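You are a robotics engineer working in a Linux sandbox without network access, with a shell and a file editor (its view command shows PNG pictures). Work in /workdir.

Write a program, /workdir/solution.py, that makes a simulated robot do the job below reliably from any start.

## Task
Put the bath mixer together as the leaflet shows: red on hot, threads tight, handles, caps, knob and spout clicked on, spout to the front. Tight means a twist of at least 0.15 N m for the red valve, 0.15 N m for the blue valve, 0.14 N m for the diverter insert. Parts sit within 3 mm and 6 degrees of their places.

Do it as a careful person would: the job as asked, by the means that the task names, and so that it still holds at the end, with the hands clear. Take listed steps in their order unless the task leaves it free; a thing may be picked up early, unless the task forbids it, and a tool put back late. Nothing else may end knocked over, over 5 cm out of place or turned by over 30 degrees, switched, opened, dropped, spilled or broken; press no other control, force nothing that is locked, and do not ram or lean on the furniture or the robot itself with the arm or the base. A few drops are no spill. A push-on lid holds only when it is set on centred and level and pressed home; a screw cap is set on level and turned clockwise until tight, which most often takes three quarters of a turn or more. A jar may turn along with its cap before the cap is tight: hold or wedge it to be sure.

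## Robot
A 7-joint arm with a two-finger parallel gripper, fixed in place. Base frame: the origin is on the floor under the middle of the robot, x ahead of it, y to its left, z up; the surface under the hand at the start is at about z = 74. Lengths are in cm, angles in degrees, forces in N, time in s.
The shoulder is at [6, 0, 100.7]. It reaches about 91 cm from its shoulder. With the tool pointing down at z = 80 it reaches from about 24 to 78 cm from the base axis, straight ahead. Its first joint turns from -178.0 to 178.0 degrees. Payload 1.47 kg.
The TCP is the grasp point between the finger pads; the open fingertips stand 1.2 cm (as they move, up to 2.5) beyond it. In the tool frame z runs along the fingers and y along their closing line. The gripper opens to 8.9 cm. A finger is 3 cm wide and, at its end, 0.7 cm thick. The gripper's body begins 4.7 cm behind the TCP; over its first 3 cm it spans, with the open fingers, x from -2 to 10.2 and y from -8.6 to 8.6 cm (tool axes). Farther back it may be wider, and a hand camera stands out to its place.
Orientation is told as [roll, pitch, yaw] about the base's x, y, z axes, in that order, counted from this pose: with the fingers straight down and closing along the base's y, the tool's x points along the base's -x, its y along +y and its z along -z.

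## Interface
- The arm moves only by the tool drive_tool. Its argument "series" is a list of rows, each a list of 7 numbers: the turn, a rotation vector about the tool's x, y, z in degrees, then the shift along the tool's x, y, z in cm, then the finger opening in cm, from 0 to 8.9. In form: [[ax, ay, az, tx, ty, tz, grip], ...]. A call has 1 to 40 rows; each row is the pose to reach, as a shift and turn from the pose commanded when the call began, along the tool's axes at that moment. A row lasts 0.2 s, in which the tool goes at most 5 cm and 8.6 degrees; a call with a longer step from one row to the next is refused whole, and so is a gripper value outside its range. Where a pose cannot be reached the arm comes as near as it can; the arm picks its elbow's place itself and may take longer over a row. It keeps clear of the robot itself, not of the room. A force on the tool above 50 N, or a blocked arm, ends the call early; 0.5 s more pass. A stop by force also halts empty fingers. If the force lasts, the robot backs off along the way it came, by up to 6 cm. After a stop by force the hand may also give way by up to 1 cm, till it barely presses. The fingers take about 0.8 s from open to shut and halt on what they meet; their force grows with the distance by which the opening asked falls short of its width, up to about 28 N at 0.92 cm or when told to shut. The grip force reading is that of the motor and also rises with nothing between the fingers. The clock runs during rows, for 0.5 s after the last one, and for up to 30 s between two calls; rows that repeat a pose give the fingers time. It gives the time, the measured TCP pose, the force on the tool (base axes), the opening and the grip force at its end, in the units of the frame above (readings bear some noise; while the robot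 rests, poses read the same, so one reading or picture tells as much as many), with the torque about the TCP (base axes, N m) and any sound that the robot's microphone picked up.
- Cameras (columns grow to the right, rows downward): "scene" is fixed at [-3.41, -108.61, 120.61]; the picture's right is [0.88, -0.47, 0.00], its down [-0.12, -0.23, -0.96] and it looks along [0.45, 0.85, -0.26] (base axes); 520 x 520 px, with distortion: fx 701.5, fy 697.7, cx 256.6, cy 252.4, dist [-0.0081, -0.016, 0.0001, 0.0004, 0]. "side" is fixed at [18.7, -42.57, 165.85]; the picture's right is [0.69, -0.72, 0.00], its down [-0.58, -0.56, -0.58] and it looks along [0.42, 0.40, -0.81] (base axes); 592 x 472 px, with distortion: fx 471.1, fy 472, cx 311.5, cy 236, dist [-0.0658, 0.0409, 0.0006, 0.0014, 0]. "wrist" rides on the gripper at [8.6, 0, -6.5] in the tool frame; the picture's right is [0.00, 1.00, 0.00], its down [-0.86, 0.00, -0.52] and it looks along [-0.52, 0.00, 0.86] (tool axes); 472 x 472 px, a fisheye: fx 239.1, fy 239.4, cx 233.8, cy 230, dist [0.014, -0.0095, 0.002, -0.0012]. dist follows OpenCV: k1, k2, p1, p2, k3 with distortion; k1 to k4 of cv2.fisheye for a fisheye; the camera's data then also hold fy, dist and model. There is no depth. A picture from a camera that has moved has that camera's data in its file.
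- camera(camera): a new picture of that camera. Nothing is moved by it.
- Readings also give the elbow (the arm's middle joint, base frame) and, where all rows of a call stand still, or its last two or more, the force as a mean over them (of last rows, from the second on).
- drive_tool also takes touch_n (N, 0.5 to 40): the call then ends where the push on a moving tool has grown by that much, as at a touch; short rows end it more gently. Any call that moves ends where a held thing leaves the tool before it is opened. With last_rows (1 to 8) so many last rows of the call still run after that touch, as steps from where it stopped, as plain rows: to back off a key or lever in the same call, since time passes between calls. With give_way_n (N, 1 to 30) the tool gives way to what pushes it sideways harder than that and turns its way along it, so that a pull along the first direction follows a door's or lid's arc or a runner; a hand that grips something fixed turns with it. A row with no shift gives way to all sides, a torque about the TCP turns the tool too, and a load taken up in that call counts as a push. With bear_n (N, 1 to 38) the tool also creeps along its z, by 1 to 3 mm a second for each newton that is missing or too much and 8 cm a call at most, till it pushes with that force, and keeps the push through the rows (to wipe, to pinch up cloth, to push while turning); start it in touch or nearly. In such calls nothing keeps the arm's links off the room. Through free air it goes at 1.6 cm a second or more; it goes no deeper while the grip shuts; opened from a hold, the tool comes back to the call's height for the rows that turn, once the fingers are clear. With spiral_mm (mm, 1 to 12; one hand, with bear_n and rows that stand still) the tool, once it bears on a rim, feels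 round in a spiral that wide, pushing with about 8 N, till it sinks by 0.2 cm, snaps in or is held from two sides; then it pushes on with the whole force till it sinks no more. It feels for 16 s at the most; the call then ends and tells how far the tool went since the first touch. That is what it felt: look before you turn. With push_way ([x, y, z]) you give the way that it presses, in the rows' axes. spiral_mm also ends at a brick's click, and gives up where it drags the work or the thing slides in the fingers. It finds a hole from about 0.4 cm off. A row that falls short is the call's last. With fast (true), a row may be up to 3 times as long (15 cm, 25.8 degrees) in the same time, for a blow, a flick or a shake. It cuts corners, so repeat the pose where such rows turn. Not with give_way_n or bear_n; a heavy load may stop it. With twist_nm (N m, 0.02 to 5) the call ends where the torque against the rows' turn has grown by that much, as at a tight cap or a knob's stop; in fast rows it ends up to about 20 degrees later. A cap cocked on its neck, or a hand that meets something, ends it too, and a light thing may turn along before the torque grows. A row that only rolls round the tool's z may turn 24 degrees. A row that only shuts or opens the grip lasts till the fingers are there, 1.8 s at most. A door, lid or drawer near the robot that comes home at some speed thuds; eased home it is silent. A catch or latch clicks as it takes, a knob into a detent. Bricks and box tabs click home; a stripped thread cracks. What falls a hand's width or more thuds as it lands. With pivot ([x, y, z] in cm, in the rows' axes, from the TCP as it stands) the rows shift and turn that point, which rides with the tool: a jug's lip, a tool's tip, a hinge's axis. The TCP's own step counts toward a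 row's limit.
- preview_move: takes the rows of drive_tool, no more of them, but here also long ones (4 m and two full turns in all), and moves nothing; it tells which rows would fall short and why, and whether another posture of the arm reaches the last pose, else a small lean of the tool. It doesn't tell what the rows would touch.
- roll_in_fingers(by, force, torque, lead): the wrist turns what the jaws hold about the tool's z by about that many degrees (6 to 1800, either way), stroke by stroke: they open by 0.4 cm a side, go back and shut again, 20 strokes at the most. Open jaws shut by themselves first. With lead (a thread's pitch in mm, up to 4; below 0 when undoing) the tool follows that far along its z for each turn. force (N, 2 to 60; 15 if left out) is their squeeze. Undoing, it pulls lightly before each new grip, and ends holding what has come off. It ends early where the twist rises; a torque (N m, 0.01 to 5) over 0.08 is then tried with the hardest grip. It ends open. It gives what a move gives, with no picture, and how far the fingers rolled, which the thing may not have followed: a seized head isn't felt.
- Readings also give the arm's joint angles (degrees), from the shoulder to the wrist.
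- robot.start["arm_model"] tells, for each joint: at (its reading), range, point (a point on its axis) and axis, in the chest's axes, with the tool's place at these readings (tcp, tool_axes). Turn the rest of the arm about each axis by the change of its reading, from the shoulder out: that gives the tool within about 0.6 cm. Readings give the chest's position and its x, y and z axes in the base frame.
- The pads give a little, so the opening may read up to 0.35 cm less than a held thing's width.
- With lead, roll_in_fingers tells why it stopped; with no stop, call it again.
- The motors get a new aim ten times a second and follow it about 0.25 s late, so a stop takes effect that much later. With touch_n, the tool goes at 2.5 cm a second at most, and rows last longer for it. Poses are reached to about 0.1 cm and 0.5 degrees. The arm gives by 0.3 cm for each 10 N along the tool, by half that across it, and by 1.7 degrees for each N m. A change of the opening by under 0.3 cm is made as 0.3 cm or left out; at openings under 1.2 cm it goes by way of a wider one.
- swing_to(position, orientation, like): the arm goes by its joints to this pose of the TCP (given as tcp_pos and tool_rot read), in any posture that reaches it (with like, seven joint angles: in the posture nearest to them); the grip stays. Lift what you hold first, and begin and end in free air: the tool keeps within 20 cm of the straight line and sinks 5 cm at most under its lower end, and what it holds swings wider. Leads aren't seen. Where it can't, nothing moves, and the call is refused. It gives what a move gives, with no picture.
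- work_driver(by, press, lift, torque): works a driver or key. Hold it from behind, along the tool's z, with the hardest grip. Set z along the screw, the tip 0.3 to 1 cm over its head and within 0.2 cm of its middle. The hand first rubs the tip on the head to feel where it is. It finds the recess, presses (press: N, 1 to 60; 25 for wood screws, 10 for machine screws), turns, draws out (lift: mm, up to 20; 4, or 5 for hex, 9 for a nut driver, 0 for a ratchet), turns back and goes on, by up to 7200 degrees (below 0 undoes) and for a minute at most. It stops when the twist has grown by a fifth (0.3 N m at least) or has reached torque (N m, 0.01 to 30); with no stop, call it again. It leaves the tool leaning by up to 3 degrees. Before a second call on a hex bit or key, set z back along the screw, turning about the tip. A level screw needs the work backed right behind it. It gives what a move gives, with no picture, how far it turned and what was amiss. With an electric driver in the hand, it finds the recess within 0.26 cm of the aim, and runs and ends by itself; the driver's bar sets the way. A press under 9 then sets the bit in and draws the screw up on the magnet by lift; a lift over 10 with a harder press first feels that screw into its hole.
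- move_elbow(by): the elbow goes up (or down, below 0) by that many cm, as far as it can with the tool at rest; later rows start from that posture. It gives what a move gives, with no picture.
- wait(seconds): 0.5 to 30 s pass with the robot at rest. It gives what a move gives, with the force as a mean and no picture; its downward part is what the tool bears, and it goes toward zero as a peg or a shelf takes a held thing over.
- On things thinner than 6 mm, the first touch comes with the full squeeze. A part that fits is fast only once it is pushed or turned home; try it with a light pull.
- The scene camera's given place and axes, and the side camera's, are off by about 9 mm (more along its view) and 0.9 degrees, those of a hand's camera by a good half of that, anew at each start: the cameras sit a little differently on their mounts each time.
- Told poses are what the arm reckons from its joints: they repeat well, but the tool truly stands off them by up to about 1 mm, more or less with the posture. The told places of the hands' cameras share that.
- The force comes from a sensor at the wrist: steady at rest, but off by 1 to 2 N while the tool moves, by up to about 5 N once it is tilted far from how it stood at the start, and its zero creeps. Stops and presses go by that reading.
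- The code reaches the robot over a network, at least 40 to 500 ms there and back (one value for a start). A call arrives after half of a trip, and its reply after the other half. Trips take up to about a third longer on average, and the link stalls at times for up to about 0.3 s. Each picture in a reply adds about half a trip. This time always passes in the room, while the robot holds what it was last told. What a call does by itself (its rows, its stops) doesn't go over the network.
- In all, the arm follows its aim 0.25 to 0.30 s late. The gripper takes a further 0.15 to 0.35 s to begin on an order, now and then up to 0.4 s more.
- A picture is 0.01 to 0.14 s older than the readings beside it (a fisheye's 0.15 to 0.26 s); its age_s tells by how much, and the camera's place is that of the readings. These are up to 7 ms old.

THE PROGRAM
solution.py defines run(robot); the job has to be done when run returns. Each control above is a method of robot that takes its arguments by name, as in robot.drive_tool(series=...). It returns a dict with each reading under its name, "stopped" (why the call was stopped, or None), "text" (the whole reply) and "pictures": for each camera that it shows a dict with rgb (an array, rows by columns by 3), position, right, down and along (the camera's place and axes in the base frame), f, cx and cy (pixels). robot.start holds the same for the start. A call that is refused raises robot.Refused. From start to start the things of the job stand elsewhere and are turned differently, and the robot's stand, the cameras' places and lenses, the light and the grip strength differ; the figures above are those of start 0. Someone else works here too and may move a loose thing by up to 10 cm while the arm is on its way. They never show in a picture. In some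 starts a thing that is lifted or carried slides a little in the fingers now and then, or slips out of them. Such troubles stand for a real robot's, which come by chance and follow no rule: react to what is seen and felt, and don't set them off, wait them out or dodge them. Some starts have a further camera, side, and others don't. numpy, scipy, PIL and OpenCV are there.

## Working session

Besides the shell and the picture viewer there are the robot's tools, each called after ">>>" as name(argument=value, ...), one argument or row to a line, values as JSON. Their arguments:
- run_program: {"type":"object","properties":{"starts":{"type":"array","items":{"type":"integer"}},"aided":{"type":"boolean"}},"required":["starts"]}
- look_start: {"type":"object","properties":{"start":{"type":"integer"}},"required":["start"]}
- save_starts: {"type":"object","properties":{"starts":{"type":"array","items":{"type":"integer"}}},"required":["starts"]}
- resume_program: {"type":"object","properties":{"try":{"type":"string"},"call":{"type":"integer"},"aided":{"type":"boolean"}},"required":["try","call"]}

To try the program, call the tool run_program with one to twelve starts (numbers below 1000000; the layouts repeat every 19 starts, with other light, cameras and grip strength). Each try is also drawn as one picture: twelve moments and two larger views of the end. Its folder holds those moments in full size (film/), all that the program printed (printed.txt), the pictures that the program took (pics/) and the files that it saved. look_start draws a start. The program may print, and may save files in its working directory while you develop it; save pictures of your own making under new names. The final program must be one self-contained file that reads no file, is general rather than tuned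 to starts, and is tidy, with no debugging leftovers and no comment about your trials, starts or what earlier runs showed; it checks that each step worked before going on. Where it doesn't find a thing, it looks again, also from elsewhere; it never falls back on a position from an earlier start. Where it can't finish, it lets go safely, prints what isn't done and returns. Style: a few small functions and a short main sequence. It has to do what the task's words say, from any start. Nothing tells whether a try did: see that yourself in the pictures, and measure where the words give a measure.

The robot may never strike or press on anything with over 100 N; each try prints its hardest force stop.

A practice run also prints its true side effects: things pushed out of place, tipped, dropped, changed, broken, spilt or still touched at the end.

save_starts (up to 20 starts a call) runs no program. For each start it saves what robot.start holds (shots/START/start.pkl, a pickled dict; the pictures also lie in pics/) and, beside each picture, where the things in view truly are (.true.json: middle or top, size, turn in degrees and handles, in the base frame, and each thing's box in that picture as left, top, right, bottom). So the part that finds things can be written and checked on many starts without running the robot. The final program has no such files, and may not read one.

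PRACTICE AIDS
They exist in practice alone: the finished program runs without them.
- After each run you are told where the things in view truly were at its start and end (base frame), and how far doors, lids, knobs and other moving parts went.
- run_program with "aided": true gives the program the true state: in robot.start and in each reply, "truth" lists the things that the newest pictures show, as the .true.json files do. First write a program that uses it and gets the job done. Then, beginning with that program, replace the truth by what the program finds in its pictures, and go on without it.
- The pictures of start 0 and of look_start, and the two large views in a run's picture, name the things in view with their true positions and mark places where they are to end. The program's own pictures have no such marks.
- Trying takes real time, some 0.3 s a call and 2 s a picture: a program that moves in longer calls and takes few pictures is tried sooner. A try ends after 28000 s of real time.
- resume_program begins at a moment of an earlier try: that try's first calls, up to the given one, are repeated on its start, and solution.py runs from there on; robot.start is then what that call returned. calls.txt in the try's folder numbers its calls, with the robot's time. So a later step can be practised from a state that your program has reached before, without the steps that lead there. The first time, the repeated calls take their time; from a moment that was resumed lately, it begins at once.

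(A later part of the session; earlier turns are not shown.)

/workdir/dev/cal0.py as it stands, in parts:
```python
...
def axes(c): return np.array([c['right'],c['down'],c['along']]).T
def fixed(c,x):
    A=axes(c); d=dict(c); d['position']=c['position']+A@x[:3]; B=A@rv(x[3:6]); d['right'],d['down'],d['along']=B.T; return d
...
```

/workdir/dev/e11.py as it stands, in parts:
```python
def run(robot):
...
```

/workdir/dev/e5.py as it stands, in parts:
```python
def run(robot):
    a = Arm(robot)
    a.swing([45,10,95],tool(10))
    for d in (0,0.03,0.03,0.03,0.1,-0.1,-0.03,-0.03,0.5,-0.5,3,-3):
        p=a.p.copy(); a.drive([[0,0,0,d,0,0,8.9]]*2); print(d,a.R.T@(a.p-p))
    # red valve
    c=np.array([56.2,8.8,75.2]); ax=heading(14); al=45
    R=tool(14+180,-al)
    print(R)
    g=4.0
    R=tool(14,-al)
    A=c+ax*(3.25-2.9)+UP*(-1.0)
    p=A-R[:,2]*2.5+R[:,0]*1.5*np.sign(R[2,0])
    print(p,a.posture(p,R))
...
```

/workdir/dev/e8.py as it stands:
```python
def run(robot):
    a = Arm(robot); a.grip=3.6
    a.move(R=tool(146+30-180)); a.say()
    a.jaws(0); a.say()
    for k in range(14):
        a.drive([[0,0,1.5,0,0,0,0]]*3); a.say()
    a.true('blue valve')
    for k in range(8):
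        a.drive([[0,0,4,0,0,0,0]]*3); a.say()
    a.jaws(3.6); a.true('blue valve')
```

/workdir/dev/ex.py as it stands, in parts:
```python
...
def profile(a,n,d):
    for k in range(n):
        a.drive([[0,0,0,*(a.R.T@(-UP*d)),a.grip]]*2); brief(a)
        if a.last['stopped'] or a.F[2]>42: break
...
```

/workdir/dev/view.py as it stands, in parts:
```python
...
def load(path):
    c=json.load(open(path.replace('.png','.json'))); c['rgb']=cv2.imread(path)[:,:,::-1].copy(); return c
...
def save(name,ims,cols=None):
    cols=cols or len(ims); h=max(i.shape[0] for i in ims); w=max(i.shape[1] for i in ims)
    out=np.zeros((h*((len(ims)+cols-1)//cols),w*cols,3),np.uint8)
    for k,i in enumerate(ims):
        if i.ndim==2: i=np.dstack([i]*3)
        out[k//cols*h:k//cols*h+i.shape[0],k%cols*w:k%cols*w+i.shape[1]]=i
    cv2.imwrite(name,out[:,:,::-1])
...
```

View /tmp/a.png

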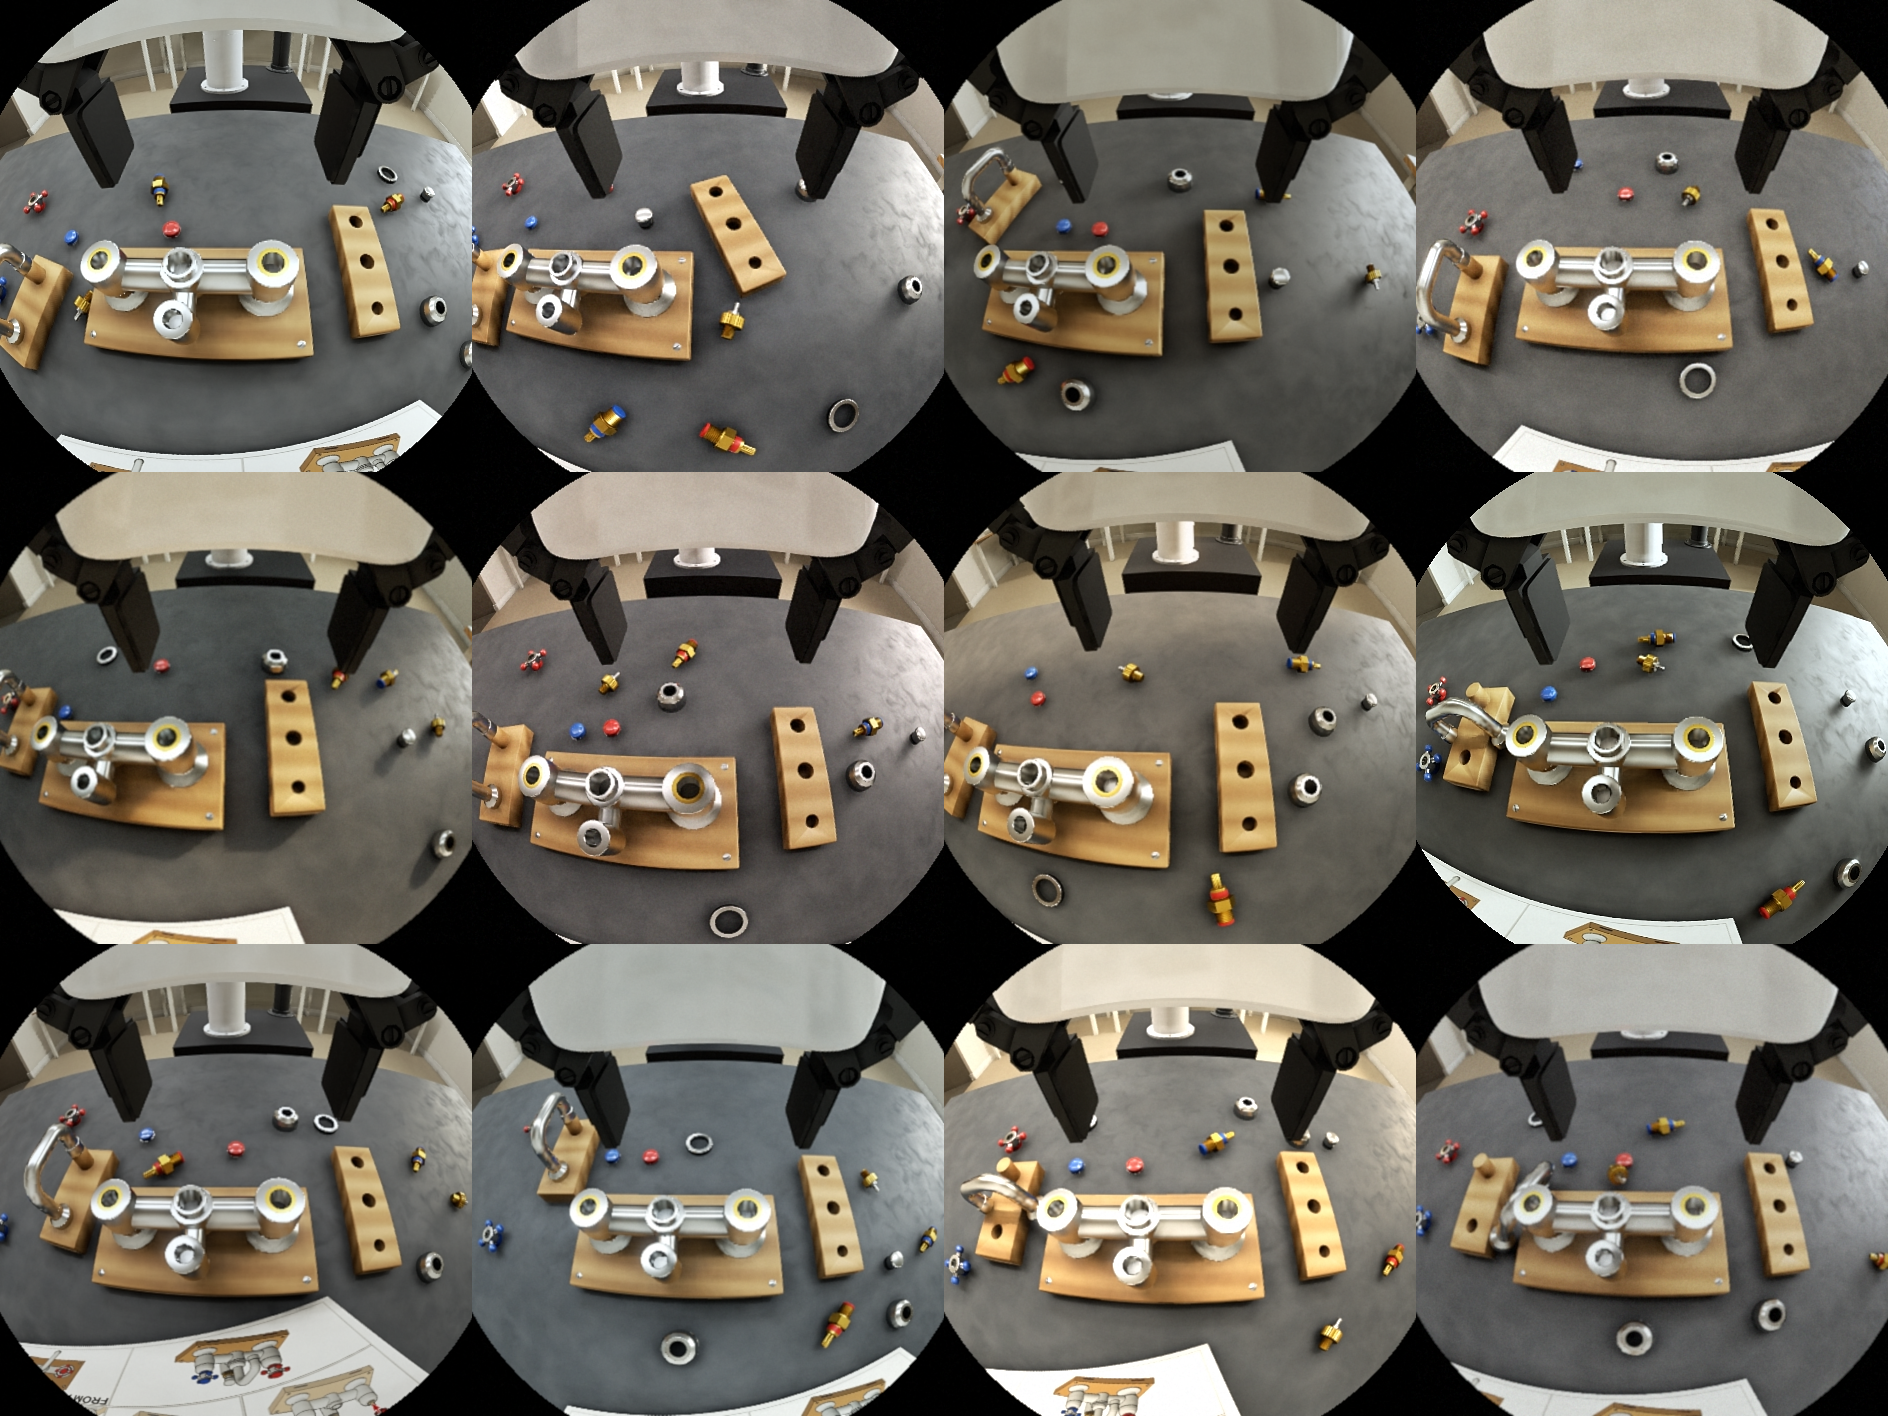

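```bash
cd /workdir/dev; cat > look3.py <<'E'
from cal0 import *
cs=[fixed(c,np.array([0.305,0.29,0.88,-0.5,0.24,0.29])) for c in run(6)]
save('/tmp/a.png',[cv2.putText(cv2.resize(c['rgb'][::-1,::-1].copy(),(270,270),interpolation=cv2.INTER_AREA),str(i),(5,25),0,.8,(0,255,0),2) for i,c in enumerate(cs)],7)
E
python3 look3.py
```

```text
(no output)
```

View /tmp/a.png

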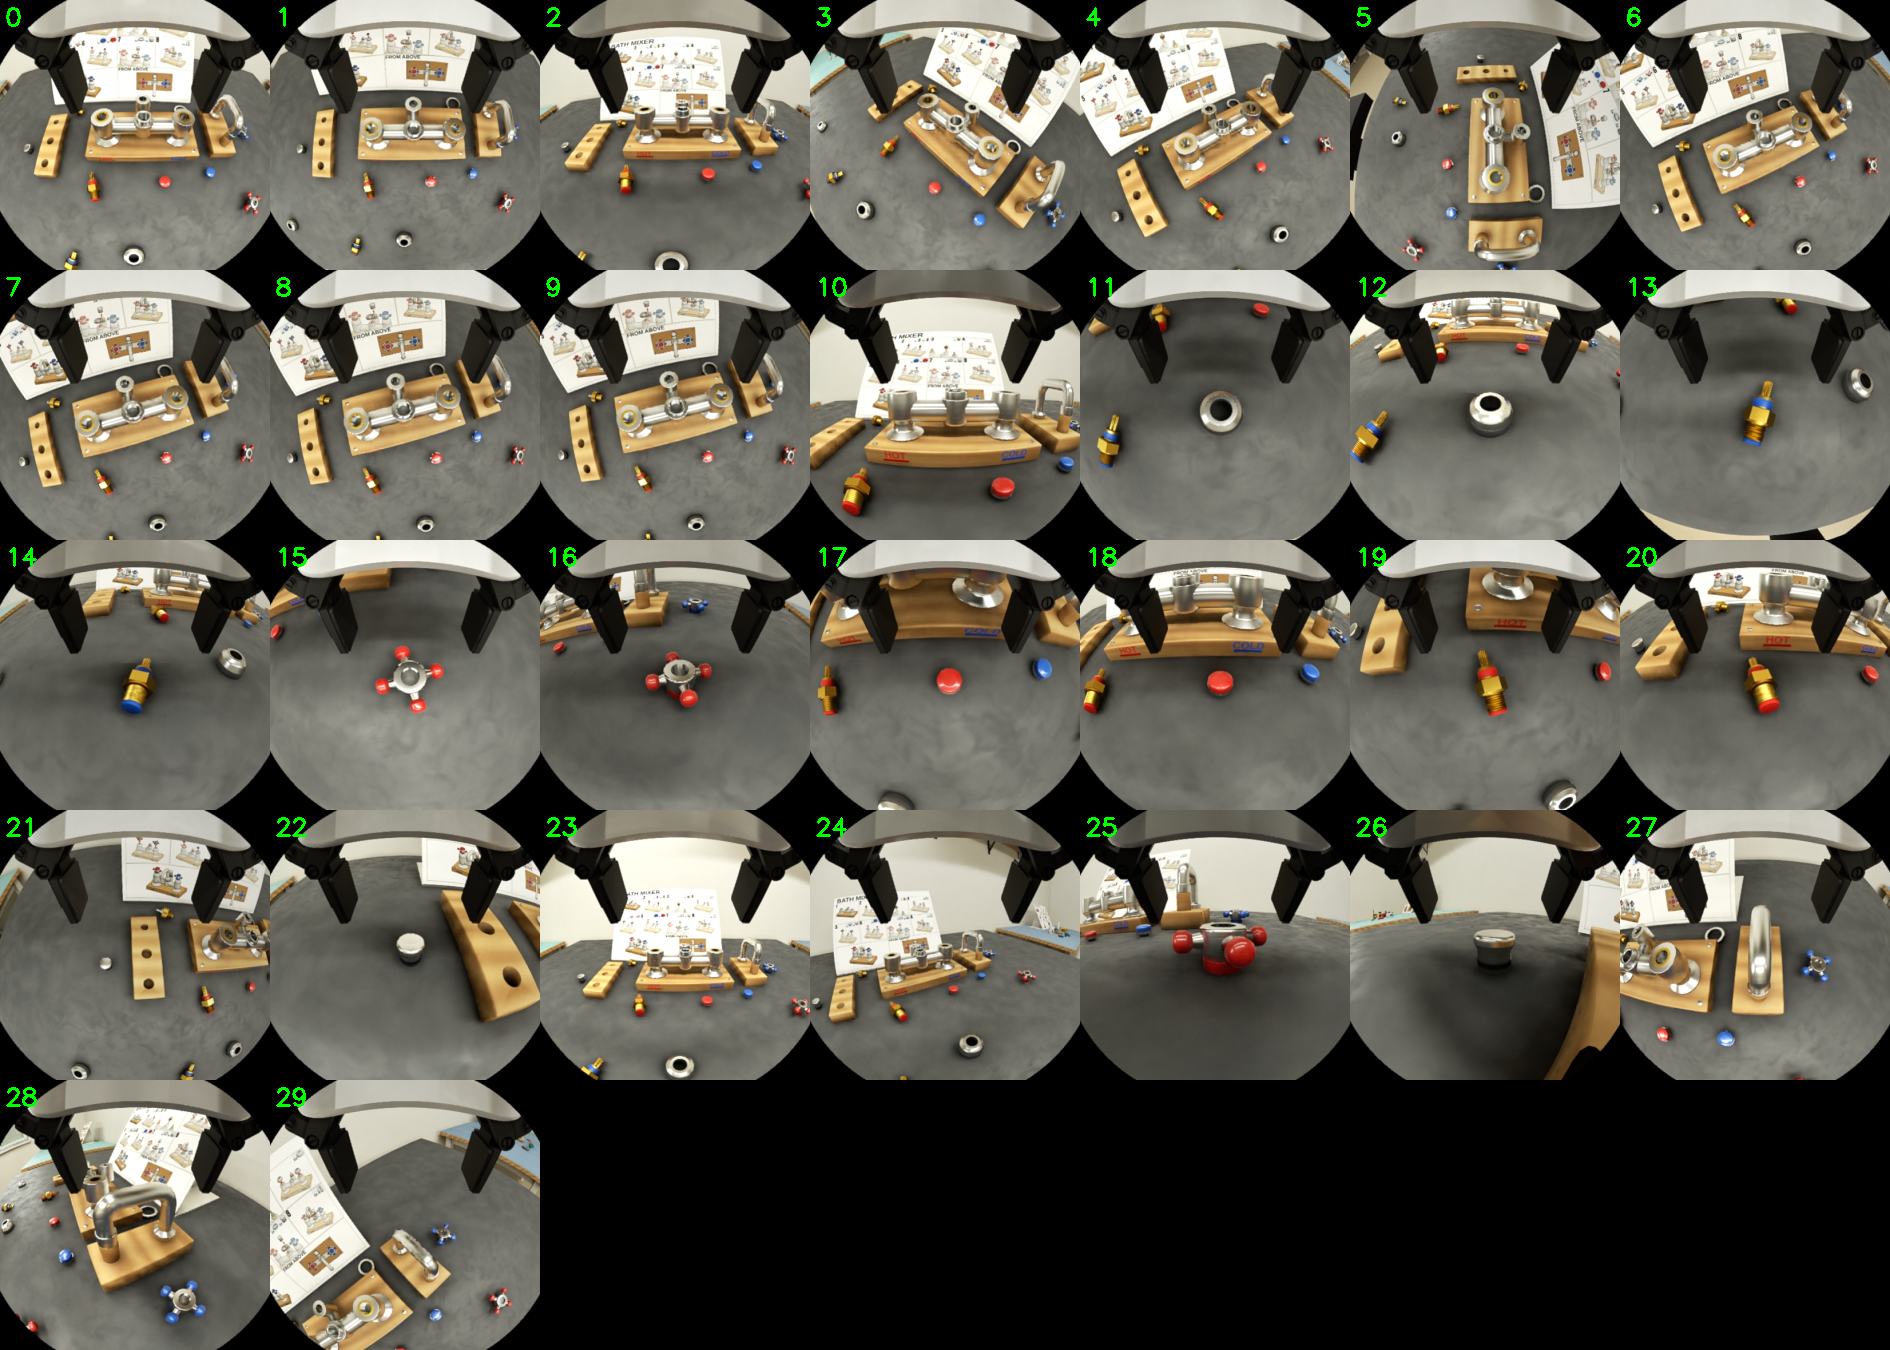

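```bash
mkdir -p /workdir/src; cd /workdir/src; cat > p0_base.py <<'E'
"""Puts the bath mixer together, guided by the wrist camera and the force sensor. Units: cm, degrees, N."""
import itertools

import cv2
import numpy as np
from scipy.optimize import least_squares
from scipy.spatial.transform import Rotation

TABLE = 74.0
X, Y, Z = np.eye(3)


# ---------------------------------------------------------------- geometry

def unit(vectors):
    return vectors / (np.linalg.norm(vectors, axis=-1, keepdims=True) + 1e-12)


def turn(vector):
    return Rotation.from_rotvec(vector, degrees=True).as_matrix()


def turn_vector(rotation):
    return Rotation.from_matrix(rotation).as_rotvec(degrees=True)


def heading(angle):
    return np.array([np.cos(np.radians(angle)), np.sin(np.radians(angle)), 0.0])


def bearing(vector):
    return float(np.degrees(np.arctan2(vector[1], vector[0])))


def wrap(angle, period=360):
    return (angle + period / 2) % period - period / 2


def frame(position=(0, 0, 0), rotation=np.eye(3)):
    pose = np.eye(4)
    pose[:3, :3], pose[:3, 3] = rotation, position
    return pose


def spun(angle, axis=Z):
    return frame(rotation=turn(angle * axis))


def shifted(pose, shift):
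    return frame(shift) @ pose


def placed(pose, points):
    return points @ pose[:3, :3].T + pose[:3, 3]


def apart(pose, other):
    return float(np.linalg.norm(pose[:3, 3] - other[:3, 3]))
E
cat > p1_shapes.py <<'E'


# ---------------------------------------------------------------- shapes

RED, BLUE, BRASS, WOOD, CHROME, PAPER, DARK = range(7)
SCATTER = np.outer(np.arange(1, 40001), [0.7548776662, 0.5698402910]) % 1


def draw_lots(weights, count):
    """Indices spread evenly in proportion to the weights, and how far into its share each one fell."""
    ends = np.cumsum(weights)
    marks = (np.arange(count) + 0.5) / count * ends[-1]
    index = np.searchsorted(ends, marks)
    return index, (ends[index] - marks) / weights[index]


class Shape:
    """A surface of four-sided facets, made of skins: (rings of points, a colour for each band between two rings)."""

    def __init__(self, *skins, marks=()):
        facets, colours, edges, sides = [], [], [], []
        for rings, bands in skins:
            beside = np.roll(rings, -1, 1)
            index = sum(map(len, facets)) + np.arange(len(bands) * rings.shape[1]).reshape(len(bands), -1)
            facets.append(np.stack([rings[:-1], beside[:-1], beside[1:], rings[1:]], 2).reshape(-1, 4, 3))
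            colours.append(np.repeat(bands, rings.shape[1]))
            edges += [np.stack([rings[:-1], rings[1:]], 2), np.stack([rings[1:-1], beside[1:-1]], 2)]
            sides += [np.stack([index, np.roll(index, 1, 1)], 2), np.stack([index[:-1], index[1:]], 2)]
        self.facets, self.colours = np.concatenate(facets), np.concatenate(colours)
        self.edges = np.concatenate([e.reshape(-1, 2, 3) for e in edges])
        self.sides = np.concatenate([s.reshape(-1, 2) for s in sides])
        self.areas = np.cross(self.facets[:, 2] - self.facets[:, 0], self.facets[:, 3] - self.facets[:, 1]) / 2
        left, right = self.sides.T
        bend = (unit(self.areas[left]) * unit(self.areas[right])).sum(1)
        self.sharp = (bend < 0.8) | (self.colours[left] != self.colours[right])
        sizes = np.linalg.norm(self.areas, axis=1)
        self.cloud = np.vstack([self.spots(draw_lots(sizes, min(int(sizes.sum() * 8), 8000))[0]), self.edges[:, 0]])
        self.middle = (self.cloud.min(0) + self.cloud.max(0)) / 2

    def spots(self, index):
        a, b = SCATTER[:len(index)].T
        return np.einsum('kn,nkd->nd', [(1 - a) * (1 - b), a * (1 - b), a * b, (1 - a) * b], self.facets[index])


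def lathe(profile, pose=np.eye(4), sides=20):
    """A skin turned from (radius, height, colour of the band that follows), listed from the bottom up."""
    circle = np.array([heading(a) for a in np.arange(sides) * 360 / sides])
    return placed(pose, np.array([r * circle + z * Z for r, z, _ in profile])), [c for _, _, c in profile[:-1]]


def rod(radius, low, high, colour, pose=np.eye(4), sides=20):
    return lathe([(0, low, colour), (radius, low, colour), (radius, high, colour), (0, high, colour)], pose, sides)


def block(low, high, colour, pose=np.eye(4)):
    rings, bands = rod(2 ** 0.5, -1, 1, colour, spun(45), 4)
    return placed(pose, low + (rings + 1) / 2 * np.subtract(high, low)), bands


def valve(colour):
    return Shape(lathe([(0, 0, colour), (.8, 0, colour), (.8, .35, BRASS), (.83, 1.75, BRASS)]),
                 rod(1.385, 1.75, 3.1, BRASS, spun(30), 6),
                 lathe([(.85, 3.1, colour), (.85, 4, BRASS), (.4, 4.3, BRASS), (.4, 5.8, BRASS), (0, 5.8, BRASS)]))


def handle(colour):
    ball = [(.7 * np.sin(a), 2.3 - .7 * np.cos(a), colour) for a in np.linspace(0, np.pi, 8)]
    arms = [frame(1.75 * Z) @ spun(a) @ spun(90, Y) for a in (0, 90, 180, 270)]
    hub = [(.45, .5, DARK), (.45, 0, colour), (1.35, 0, colour), (1.35, .7, CHROME), (1.35, 2.6, CHROME),
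           (.74, 2.6, DARK), (.74, 2, DARK)]
    return Shape(lathe(hub), *[lathe(ball, arm, 12) for arm in arms],
                 *[lathe([(.35, 1.35, CHROME), (.35, 1.7, CHROME)], arm, 12) for arm in arms])


def cap(colour):
    return Shape(lathe([(0, 0, CHROME), (.65, 0, CHROME), (.65, .6, CHROME), (1.15, .6, CHROME), (1.15, 1, colour),
                        (1.15, 1.35, colour), (.9, 1.55, colour), (0, 1.6, colour)]))


def spout():
    """Its foot stands on the origin and its outlet lies toward -x."""
    bends = [frame((x, 0, 7.5)) @ spun(-a, Y) @ frame(2.5 * X)
             for x, angles in ((-2.5, range(0, 91, 15)), (-6, range(90, 181, 15))) for a in angles]
    foot = [(0, 0, CHROME), (.9, 0, CHROME), (.9, 2, CHROME), (1.65, 2, CHROME), (1.65, 2.4, CHROME), (1, 3, CHROME)]
    outlet = [(1, 1.2, CHROME), (1.15, 1.2, CHROME), (1.15, 2.7, DARK), (0, 2.7, DARK)]
    skins = [lathe(foot)] + [lathe([(1, 0, CHROME)], bend) for bend in bends] + [lathe(outlet, bends[-1])]
    rings = np.concatenate([skin[0] for skin in skins])
    return Shape((rings, [CHROME] * (len(rings) - 1)))


def mixer():
    """The origin lies on the table under the middle boss; the labels face -x."""
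    port = [(2.7, 2.2, CHROME), (2.7, 2.6, CHROME), (1.7, 3.4, CHROME), (2.1, 4.2, CHROME), (2.1, 8.75, CHROME),
            (1.28, 8.75, BRASS), (.9, 8.75, DARK), (.9, 8, DARK)]
    boss = [(1.9, 4, CHROME), (1.9, 7.6, CHROME), (1.3, 7.6, CHROME), (1.3, 8.75, CHROME), (1, 8.75, DARK), (1, 8, DARK)]
    post = [(1.5, 4.2, CHROME), (1.5, 8.75, CHROME), (.74, 8.75, DARK), (.74, 8, DARK)]
    return Shape(block((-5.1, -11.5, 0), (6.1, 11.5, 2.2), WOOD), lathe(port, frame(7.5 * Y)),
                 lathe(port, frame(-7.5 * Y)), lathe(boss), lathe(post, frame(4.6 * X)),
                 lathe([(1.7, -5.6, CHROME), (1.7, 5.6, CHROME)], frame(5.7 * Z) @ spun(90, X)))


def hole(radius, x, top):
    return lathe([(radius + .05, top, WOOD), (radius, top, DARK), (0, top, DARK)], frame(x * X))


SHAPES = {
    'mixer': mixer(),
    'leaflet': Shape(block((0, -21, 0), (.2, 21, 29.7), PAPER, spun(27, Y))),
    'valve holder': Shape(block((-8.5, -2.8, 0), (8.5, 2.8, 2.4), WOOD), *[hole(.9, x, 2.4) for x in (-5.8, 0, 5.8)]),
    'spout holder': Shape(block((-7.2, -3.4, 0), (7.2, 3.4, 3), WOOD), rod(1.1, 3, 5.8, WOOD, frame(-4.6 * X))),
    'spout': spout(),
    'red handle': handle(RED), 'blue handle': handle(BLUE),
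    'red valve': valve(RED), 'blue valve': valve(BLUE),
    'insert': Shape(lathe([(0, 0, BRASS), (.65, 0, BRASS), (.65, 1.4, BRASS), (1.25, 1.4, BRASS), (1.25, 2.8, BRASS),
                           (.3, 2.8, CHROME), (.3, 4.1, CHROME), (0, 4.1, CHROME)])),
    'red cap': cap(RED), 'blue cap': cap(BLUE),
    'shroud': Shape(lathe([(.9, 1, DARK), (1.7, 0, CHROME), (2.05, 0, CHROME), (2.05, 1.4, CHROME), (1.35, 2.2, CHROME),
                           (.9, 2.2, DARK), (.9, 1.6, DARK)])),
    'ring': Shape(lathe([(1.41, .9, CHROME), (1.41, 0, CHROME), (1.95, 0, CHROME), (1.95, 1, CHROME), (1.41, 1, CHROME),
                         (1.41, .9, CHROME)])),
    'knob': Shape(lathe([(0, 0, DARK), (1, 0, DARK), (1, .5, CHROME), (1, 1.7, CHROME), (1.2, 1.7, CHROME),
                         (1.2, 2.4, CHROME), (0, 2.4, CHROME)])),
}
E
cat > p2_see.py <<'E'


# ---------------------------------------------------------------- pictures

BINS = 12


def ramp(values, low, high):
    return np.clip((values - low) / (high - low), 0, 1)


def blur(image, sigma):
    return cv2.GaussianBlur(image, (0, 0), sigma)


class View:
    """A wrist picture, turned into layers that tell how well each pixel fits a colour or an edge direction."""

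    def __init__(self, picture, opening):
        self.picture, self.opening = picture, opening
        self.told = frame(picture['position'], np.array([picture[k] for k in ('right', 'down', 'along')]).T)
        self.pose = self.told
        self.size = picture['rgb'].shape[0]
        self.scale = np.array([picture['f'], picture['fy']], np.float32)
        self.centre = np.array([picture['cx'], picture['cy']], np.float32)

    def stretch(self, angle):
        square = angle * angle
        k = self.picture['dist']
        return 1 + square * (k[0] + square * (k[1] + square * (k[2] + square * k[3])))

    def pixels(self, points):
        local = ((points - self.pose[:3, 3]) @ self.pose[:3, :3]).astype(np.float32)
        radius = np.hypot(local[..., 0], local[..., 1]) + np.float32(1e-9)
        angle = np.arctan2(radius, local[..., 2])
        return local[..., :2] * (angle * self.stretch(angle) / radius)[..., None] * self.scale + self.centre

    def rays(self, pixels):
        """Directions in the camera's own axes."""
        flat = (pixels - self.centre) / self.scale
        angle = bent = np.linalg.norm(flat, axis=-1, keepdims=True)
        for _ in range(5):
            angle = bent / self.stretch(angle)
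        return np.concatenate([unit(flat) * np.sin(angle), np.cos(angle)], -1)
E
cat > ../dev/ov.py <<'E'
import sys,glob,pickle
for f in ('p0_base','p1_shapes','p2_see'): exec(open('/workdir/src/%s.py'%f).read())
from view import save
def rund(d): return [pickle.load(open(f,'rb')) for f in sorted(glob.glob('/workdir/runs/'+d+'/v*.pkl'))]
def crop(v,name,pose,size=None,px=380,draw=True):
    sh=SHAPES[name]; t=placed(pose,sh.middle); eye=v.pose[:3,3]; d=unit(t-eye); size=size or np.linalg.norm(np.ptp(sh.cloud,axis=0))*1.05
    r=np.cross(d,Z); r=unit(r) if np.linalg.norm(r)>.2 else unit(np.cross(d,X)); dn=np.cross(d,r)
    u=(np.arange(px)+.5)/px*size-size/2; P=t+u[None,:,None]*r+u[:,None,None]*dn; m=v.pixels(P)
    im=cv2.remap(v.picture['rgb'],m[...,0].astype(np.float32),m[...,1].astype(np.float32),cv2.INTER_CUBIC).copy()
    if draw:
        e=placed(np.linalg.inv(pose),eye); face=((e-sh.facets.mean(1))*sh.areas).sum(1)>0; l,rr=face[sh.sides.T]
        act=(l!=rr)|(l&rr&sh.sharp); E=placed(pose,sh.edges[act])-eye; E=E/(E@d)[...,None]*np.linalg.norm(t-eye)
        q=(np.stack([E@r,E@dn],-1)+size/2)/size*px-.5; ov=im.copy()
        cv2.polylines(ov,list((q*16).astype(np.int32)),False,(0,255,0),1,cv2.LINE_AA,4); im=cv2.addWeighted(im,.45,ov,.55,0)
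    return im
def lying(c,yaw,name):
    p=frame(c)@spun(yaw)@spun(90,Y); return p@frame(-SHAPES[name].middle)
if __name__=='__main__':
    V=[View(c,8.9) for c in rund('006_start3')]
    for v in V: v.pose=v.told@frame([0.305,0.29,0.88],turn([-0.5,0.24,0.29]))
    L=[(15,'red handle',frame([49.4,-25.8,74])@spun(-74)),(25,'red handle',frame([49.4,-25.8,74])@spun(-74)),(11,'shroud',frame([42.9,.9,74])),(12,'shroud',frame([42.9,.9,74])),(10,'red cap',frame([57.2,-5.1,74])),
       (13,'blue valve',lying([39.8,12.6,75.2],-16,'blue valve')),(20,'red valve',lying([56.2,8.8,75.2],14,'red valve')),(22,'knob',frame([63.8,29,74])),(26,'knob',frame([63.8,29,74])),(5,'ring',frame([76,-11.8,74])),
       (28,'spout',frame([73.1,-20.24,75])@spun(-2)),(10,'mixer',frame([67,-1,74])),(5,'mixer',frame([67,-1,74])),(28,'spout holder',frame([69.3,-20.1,74])@spun(-2)),(21,'valve holder',frame([65.7,21.1,74])@spun(3))]
    save('/tmp/a.png',[crop(V[i],n,p) for i,n,p in L],5)
E
cd ../dev; python3 ov.py
```

```text
(no output)
```

View /tmp/a.png

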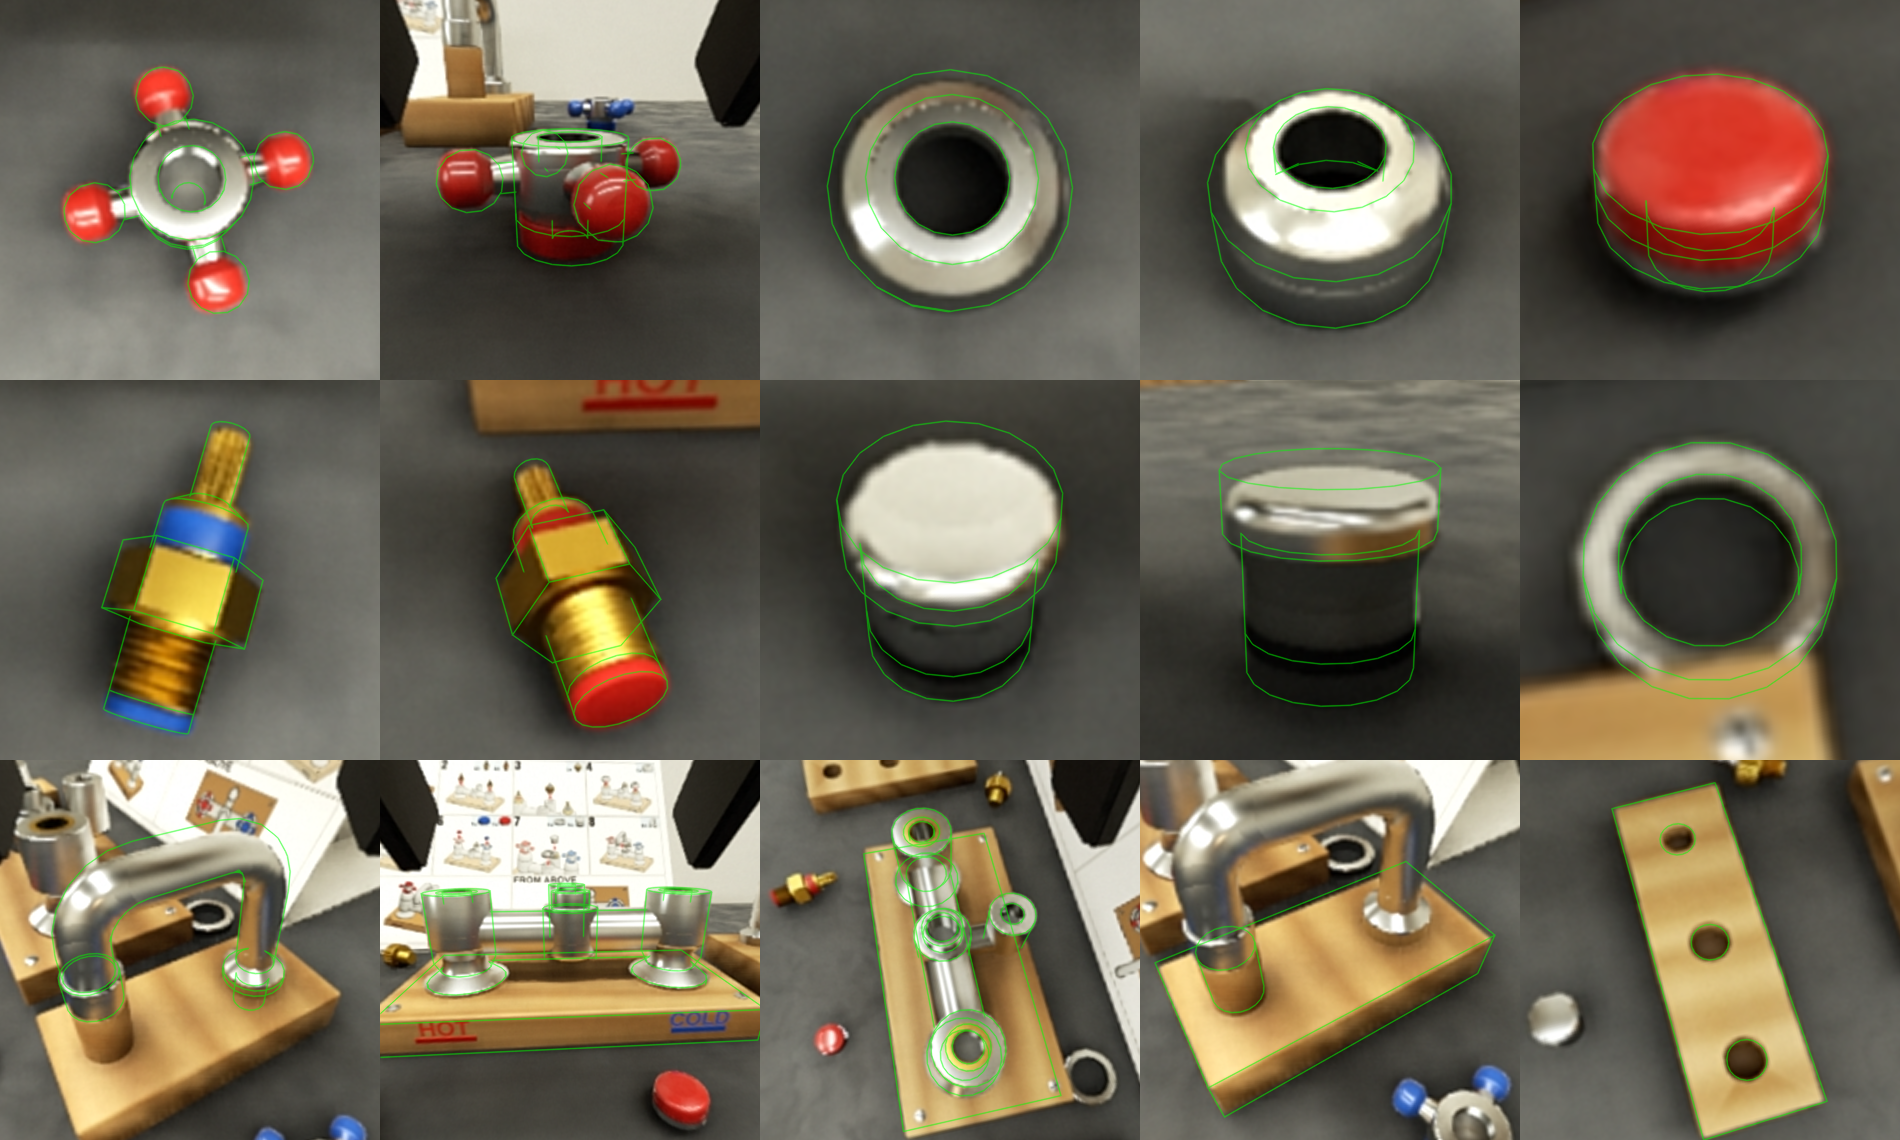

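```bash
cd /workdir/src; python3 - <<'E'
s=open('p1_shapes.py').read()
s=s.replace("RED, BLUE, BRASS, WOOD, CHROME, PAPER, DARK = range(7)","RED, BLUE, BRASS, WOOD, PAPER, CHROME, DARK = range(7)")
s=s.replace("def __init__(self, *skins, marks=()):","def __init__(self, *skins):")
s+='''

def finger_reach(opening):
    """How far the fingertips stand beyond the TCP."""
    return np.sqrt(5.5 ** 2 - (opening - 1.8) ** 2 / 4) - 3.0


def hand_boxes(opening):
    """The gripper, its camera and the wrist as (low corner, high corner) in tool axes."""
    tip, side = finger_reach(opening), opening / 2
    left = [((-1.5, side, tip - 1.3), (1.5, side + .7, tip)), ((-1.5, side, tip - 5), (1.5, side + 1.4, tip - 1.3)),
            ((-1.5, side - 1, tip - 6.5), (1.5, side + 2.8, tip - 4.5)), ((-1.5, 0, tip - 10), (1.5, side + 4.9, tip - 6.2))]
    right = [((x0, -y1, z0), (x1, -y0, z1)) for (x0, y0, z0), (x1, y1, z1) in left]
    body = [((-2.4, -5.1, -7), (2.4, 5.1, -4.7)), ((-3.8, -5.1, -14.5), (3.8, 5.1, -7)), ((-5.9, -3, -12.5), (0, 3, -8)),
            ((-4, -4, -29), (4, 4, -14.5)), ((3.8, -2, -14), (11.2, 2, -5))]
    return np.array(left + right + body)
'''
open('p1_shapes.py','w').write(s)
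E
cat > p2_see.py <<'E'


# ---------------------------------------------------------------- pictures

def ramp(values, low, high):
    return np.clip((values - low) / (high - low), 0, 1)


def blur(image, sigma):
    return cv2.GaussianBlur(image, (0, 0), sigma)


def colour_layers(image):
    """How red, blue, brassy, wooden and bright each pixel is; the table has been scaled to (1, 1, 1)."""
    hue, saturation, value = cv2.split(cv2.cvtColor(image, cv2.COLOR_RGB2HSV))
    saturation = saturation * value / (value + 0.1)

    def near(middle, width):
        return ramp(abs(wrap(hue - middle)), width + 8, width)

    return [near(0, 12) * ramp(saturation, .25, .45), near(220, 25) * ramp(saturation, .25, .45),
            near(42, 14) * ramp(saturation, .35, .7), near(34, 12) * ramp(saturation, .25, .4),
            ramp(value, 1.2, 1.7) * ramp(saturation, .4, .25)]


def edge_layers(image):
    """The direction of the edge at each pixel, as a vector of twice its angle whose length saturates."""
    image = blur(np.log(image + 0.3), 0.6)
    du, dv = (cv2.Sobel(image, -1, *order, scale=1 / 8) for order in ((1, 0), (0, 1)))
    energy = (du * du + dv * dv).sum(2)
    damping = np.sqrt(energy + 1e-6) * (np.sqrt(blur(energy, 2)) + 0.05) * 1.3
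    return [(dv * dv - du * du).sum(2) / damping, -2 * (du * dv).sum(2) / damping]


class View:
    """A wrist picture with its camera, turned into layers of evidence for colours and edges."""

    def __init__(self, picture, tool, opening):
        self.picture, self.tool, self.opening = picture, tool, opening
        self.told = frame(picture['position'], np.array([picture[k] for k in ('right', 'down', 'along')]).T)
        self.pose = self.told
        self.scale = np.array([picture['f'], picture['fy']], np.float32)
        self.centre = np.array([picture['cx'], picture['cy']], np.float32)

    def stretch(self, angle):
        square = angle * angle
        k = self.picture['dist']
        return 1 + square * (k[0] + square * (k[1] + square * (k[2] + square * k[3])))

    def pixels(self, points):
        local = ((points - self.pose[:3, 3]) @ self.pose[:3, :3]).astype(np.float32)
        radius = np.hypot(local[..., 0], local[..., 1]) + np.float32(1e-9)
        angle = np.arctan2(radius, local[..., 2])
        return local[..., :2] * (angle * self.stretch(angle) / radius)[..., None] * self.scale + self.centre

    def rays(self, pixels):
        """Directions in the camera's own axes."""
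        flat = (pixels - self.centre) / self.scale
        angle = bent = np.linalg.norm(flat, axis=-1, keepdims=True)
        for _ in range(5):
            angle = bent / self.stretch(angle)
        return np.concatenate([unit(flat) * np.sin(angle), np.cos(angle)], -1)

    def develop(self, mount):
        """Applies the camera's true mounting and works out the layers."""
        self.pose = self.told @ mount
        rgb = self.picture['rgb'].astype(np.float32)
        rays = self.rays(np.indices(rgb.shape[:2]).T[::4, ::4].transpose(1, 0, 2)[..., ::1].transpose(1, 0, 2) + 1.5)
        self.clear = self.hand_depth(rays)
        down = -(rays @ self.pose[2, :3])
        table = rgb[2::4, 2::4][(self.clear > 99) & (down > min(.7, down.max() - .2))]
        table = table[np.ptp(table, axis=1) < 0.25 * table.max(1)]
        image = rgb / np.median(table[table.sum(1) <= np.percentile(table.sum(1), 70)], axis=0) / 1.05
        self.sharp = cv2.merge(colour_layers(image) + edge_layers(image))
        self.soft = blur(self.sharp, 2)
        self.depth = self.clear
        return self

    def hand_depth(self, rays):
        """For every fourth pixel, how far the camera sees before its own hand or the lens's rim is in the way."""
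        inside = np.linalg.inv(self.tool) @ self.pose
        crossings = (hand_boxes(self.opening)[:9, :, None, None] - inside[:3, 3]) / (rays @ inside[:3, :3].T + 1e-9)
        enter, leave = crossings.min(1).max(-1), crossings.max(1).min(-1)
        depth = np.where((enter < leave) & (enter > 0), enter, 999).min(0) * (rays[..., 2] > 0.52)
        return cv2.erode(depth.astype(np.float32), np.ones((3, 3)))

    def cells(self, points):
        cell = np.floor((self.pixels(points) + 0.5) / 4).astype(int)
        inside = ((cell >= 0) & (cell < self.clear.shape[::-1])).all(-1)
        return cell[..., 1] * inside, cell[..., 0] * inside

    def distance(self, points):
        return np.linalg.norm(points - self.pose[:3, 3], axis=-1)

    def shade(self, cloud):
        """Notes what the given points hide."""
        depth = np.full_like(self.clear, 999)
        np.minimum.at(depth, self.cells(cloud), self.distance(cloud) + 1.5)
        self.depth = np.minimum(self.clear, cv2.morphologyEx(depth, cv2.MORPH_OPEN, np.ones((3, 3))))

    def sees(self, points):
        return self.distance(points) < self.depth[self.cells(points)]

    def sample(self, layers, points):
        return cv2.remap(layers, self.pixels(points), None, cv2.INTER_LINEAR)


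def calibrate(views):
    """How the camera sits on its mount: the correction under which rays to matched features meet."""
    sift = cv2.SIFT_create(contrastThreshold=0.01)
    features = [sift.detectAndCompute(cv2.cvtColor(v.picture['rgb'], cv2.COLOR_RGB2GRAY), None) for v in views]
    spots = [cv2.KeyPoint_convert(keys) - 0.25 for keys, _ in features]
    pairs = []
    for i, j in itertools.combinations(range(len(views)), 2):
        for best, second in cv2.BFMatcher().knnMatch(features[i][1], features[j][1], k=2):
            a, b = spots[i][best.queryIdx], spots[j][best.trainIdx]
            if best.distance < 0.7 * second.distance and np.linalg.norm(a - b) > 5:
                pairs.append((i, j, a, b))
    first, second, a, b = map(np.array, zip(*pairs))
    a, b, told = views[0].rays(a), views[0].rays(b), np.array([v.told for v in views])

    def misses(x):
        poses = told @ frame(x[:3], turn(x[3:]))
        one, two = np.einsum('nij,nj->ni', poses[first, :3, :3], a), np.einsum('nij,nj->ni', poses[second, :3, :3], b)
        base = unit(poses[second, :3, 3] - poses[first, :3, 3])
        across = np.cross(base, one), np.cross(base, two)
        return (across[0] * two).sum(1) / np.linalg.norm(np.hstack(across), axis=1) * views[0].scale[0]

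    x = np.zeros(6)
    for scale in (5, 2, 1, .3):
        x = least_squares(misses, x, loss='cauchy', f_scale=scale).x
    if DEBUG: print(len(a), (abs(misses(x)) < .5).sum(), x.round(2))
    return frame(x[:3], turn(x[3:]))


def template(view, shape, pose, count):
    """Points of the shape that the view should show, and for each the weight of every layer."""
    eye = placed(np.linalg.inv(pose), view.pose[:3, 3])
    sight, normals = unit(eye - shape.facets.mean(1)), unit(shape.areas)
    facing = (sight * normals).sum(1)
    mirrored = (2 * facing[:, None] * normals - sight) @ pose[2, :3]
    shows = (facing > 0) & (shape.colours != DARK) & ((shape.colours != CHROME) | (mirrored > 0))
    left, right = facing[shape.sides.T] > 0
    drawn = ((left != right) | (left & shape.sharp)) * (0.25 + shows[shape.sides].any(1))
    start, along = shape.edges[:, 0], shape.edges[:, 1] - shape.edges[:, 0]
    edge, share = draw_lots(drawn * np.linalg.norm(np.cross(along, unit(start - eye)), axis=1), 2 * count)
    on_edges = start[edge] + share[:, None] * along[edge]
    step = view.pixels(placed(pose, on_edges + 0.1 * unit(along[edge]))) - view.pixels(placed(pose, on_edges))
    angle = 2 * np.arctan2(step[:, 1], step[:, 0])
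    facet, _ = draw_lots(facing * (shows + 1e-3) * (facing > 0) * np.linalg.norm(shape.areas, axis=1), count)
    points, weights = np.vstack([on_edges, shape.spots(facet)]), np.zeros((3 * count, 7), np.float32)
    weights[:2 * count, 5:] = np.stack([np.cos(angle), np.sin(angle)], 1) * 0.5
    weights[2 * count + np.arange(count), np.minimum(shape.colours[facet], PAPER)] = 0.5
    seen = view.sees(placed(pose, points))
    return points[seen], weights[seen] / count


def scorer(views, shape, pose, count):
    """A function that rates poses near the given one, from about 0 (nothing there) to about 1 (a perfect match)."""
    middle = placed(pose, shape.middle)
    near = sorted(views, key=lambda v: v.distance(middle) + 99 * (not v.sees(middle + Z)))[:5]
    parts = [(v, min(1, 25 / v.distance(middle)) ** 2, *template(v, shape, pose, count)) for v in near]
    total = 0.3 + sum(worth * len(points) / 3 / count for _, worth, points, _ in parts)

    def rate(poses, soft=False):
        score = np.zeros(len(poses))
        for view, worth, points, weights in parts:
            if len(points):
                spots = points @ poses[:, :3, :3].transpose(0, 2, 1) + poses[:, None, :3, 3]
                score += worth * view.sample(view.soft if soft else view.sharp, spots).reshape(len(poses), -1) @ weights.ravel()
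        return score / total
    return rate


def nudged(pose, pivot, steps):
    """The pose shifted and turned about the pivot by each row of (x, y, z, turn vector)."""
    moves = np.tile(np.eye(4), (len(steps), 1, 1))
    moves[:, :3, :3] = turn(steps[:, 3:])
    moves[:, :3, 3] = steps[:, :3] + pivot - moves[:, :3, :3] @ pivot
    return moves @ pose


def fit(views, shape, pose, freedom, rounds=7, count=60, soft=False):
    """Improves a pose within about the freedom (x, y, z, turn vector). Returns its score and the pose."""
    rate, pivot = scorer(views, shape, pose, count), placed(pose, shape.middle)
    chance = np.random.default_rng(0)
    mean, spread = np.zeros(6), np.array(freedom, float)
    for _ in range(rounds):
        steps = mean + spread * chance.standard_normal((25 * np.count_nonzero(freedom), 6))
        best = steps[np.argsort(-rate(nudged(pose, pivot, steps), soft))[:8]]
        mean, spread = np.linspace(2, 0.25, 8) @ best / 9, 0.3 * spread + 0.7 * best.std(0)
    pose = nudged(pose, pivot, mean[None])
    return rate(pose, soft)[0], pose[0]
E
sed -i 's/rays = self.rays(np.indices(rgb.shape\[:2\]).T.*/rays = self.rays(np.dstack(np.indices(rgb.shape[:2])[::-1])[2::4, 2::4] - 0.5)/' p2_see.py
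cat > ../dev/ov.py <<'E'
import sys,glob,pickle,os,time
DEBUG=False
for f in sorted(glob.glob('/workdir/src/p[0-3]*.py')): exec(compile(open(f).read(),f,'exec'))
np.set_printoptions(precision=2, suppress=True, linewidth=170)
from view import save
DOWN=np.diag([-1.,1,-1])
def rund(d): return [pickle.load(open(f,'rb')) for f in sorted(glob.glob('/workdir/runs/'+d+'/v*.pkl'))]
def mk(c): return View(c,frame(c['tcp'],Rotation.from_euler('xyz',c['rpy'],degrees=True).as_matrix()@DOWN),c.get('opening',8.87))
def views(d,n=99):
    V=[mk(c) for c in rund(d)]; f='/tmp/mount_%s.npy'%d
    if not os.path.exists(f): np.save(f,calibrate(V[:n]))
    m=np.load(f); return [v.develop(m) for v in V]
def crop(v,name,pose,size=None,px=380,draw=True):
    sh=SHAPES[name] if isinstance(name,str) else name; t=placed(pose,sh.middle); eye=v.pose[:3,3]; d=unit(t-eye); size=size or np.linalg.norm(np.ptp(sh.cloud,axis=0))*1.05
    r=np.cross(d,Z); r=unit(r) if np.linalg.norm(r)>.2 else unit(np.cross(d,X)); dn=np.cross(d,r)
    u=(np.arange(px)+.5)/px*size-size/2; P=t+u[None,:,None]*r+u[:,None,None]*dn; m=v.pixels(P)
    im=cv2.remap(v.picture['rgb'],m[...,0].astype(np.float32),m[...,1].astype(np.float32),cv2.INTER_CUBIC).copy()
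    if draw:
        e=placed(np.linalg.inv(pose),eye); face=((e-sh.facets.mean(1))*sh.areas).sum(1)>0; l,rr=face[sh.sides.T]
        act=(l!=rr)|(l&rr&sh.sharp); E=placed(pose,sh.edges[act])-eye; E=E/np.maximum(E@d,.1)[...,None]*np.linalg.norm(t-eye)
        q=(np.stack([E@r,E@dn],-1)+size/2)/size*px-.5; ov=im.copy()
        cv2.polylines(ov,list((q*16).astype(np.int32)),False,(0,255,0),1,cv2.LINE_AA,4); im=cv2.addWeighted(im,.45,ov,.55,0)
    return im
def lying(c,yaw,name):
    p=frame(c)@spun(yaw)@spun(90,Y); return p@frame(-SHAPES[name].middle)
def truths(V):
    T={}
    for v in V:
        for x in v.picture.get('truth') or []: T[(x['name'],tuple(x['centre']))]=x
    return list(T.values())
S12=(0,1,2,4,5,6,7,8,9,10,11,12)
E
cd ../dev; cat > t1.py <<'E'
import ov; ov.DEBUG=True
from ov import *
ims=[]
for s in S12:
    t=time.time(); V=views('016_start%d'%s); print(s,time.time()-t)
    if s in (0,2,6):
        v=V[8]; L=v.sharp; m=cv2.resize((v.clear<99).astype(np.uint8),None,fx=4,fy=4,interpolation=0)
        im=v.picture['rgb'].copy(); im[m>0,1]=120
        c=np.dstack([np.maximum(L[...,0],L[...,2]),L[...,2],L[...,1]]); w=np.dstack([L[...,3],L[...,4],L[...,4]])
        e=np.dstack([np.hypot(L[...,5],L[...,6])]*3)
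        ims+=[im]+[(np.clip(k,0,1)*255).astype(np.uint8) for k in (c,w,e)]
save('/tmp/a.png',ims,4)
E
python3 t1.py
```

```text
1593 432 [-0.73 -0.25  1.02 -0.02  0.35 -0.01]
0 2.0615551471710205
2283 479 [-0.14  0.22  0.39 -0.32  0.52 -0.31]
1 2.3247172832489014
2090 684 [-0.25  0.27 -1.07 -0.35 -0.18 -0.08]
2 1.8381006717681885
2454 764 [ 0.09  0.33 -0.95  0.68 -0.18 -0.69]
4 2.243199586868286
2254 524 [ 0.05 -0.24 -1.03 -0.33  0.49 -0.51]
5 2.854914903640747
2030 568 [ 0.36  0.55 -0.41  0.27  0.23 -0.42]
6 1.8056635856628418
2134 549 [-0.15 -0.01 -1.02  0.47 -0.15  0.29]
7 2.0312342643737793
2400 766 [ 0.58 -0.5  -0.21  0.62  0.61 -0.39]
8 1.987229585647583
1407 390 [ 0.28  0.27  0.42  0.1  -0.39 -0.52]
9 1.505704641342163
2177 635 [-0.02 -0.62  0.16  0.26  0.07  0.  ]
10 1.9084784984588623
2476 942 [-0.05  0.39 -1.72  0.17 -0.17 -0.21]
11 1.7114770412445068
1892 430 [0.25 0.2  0.35 0.11 0.06 0.56]
12 1.6920571327209473
```

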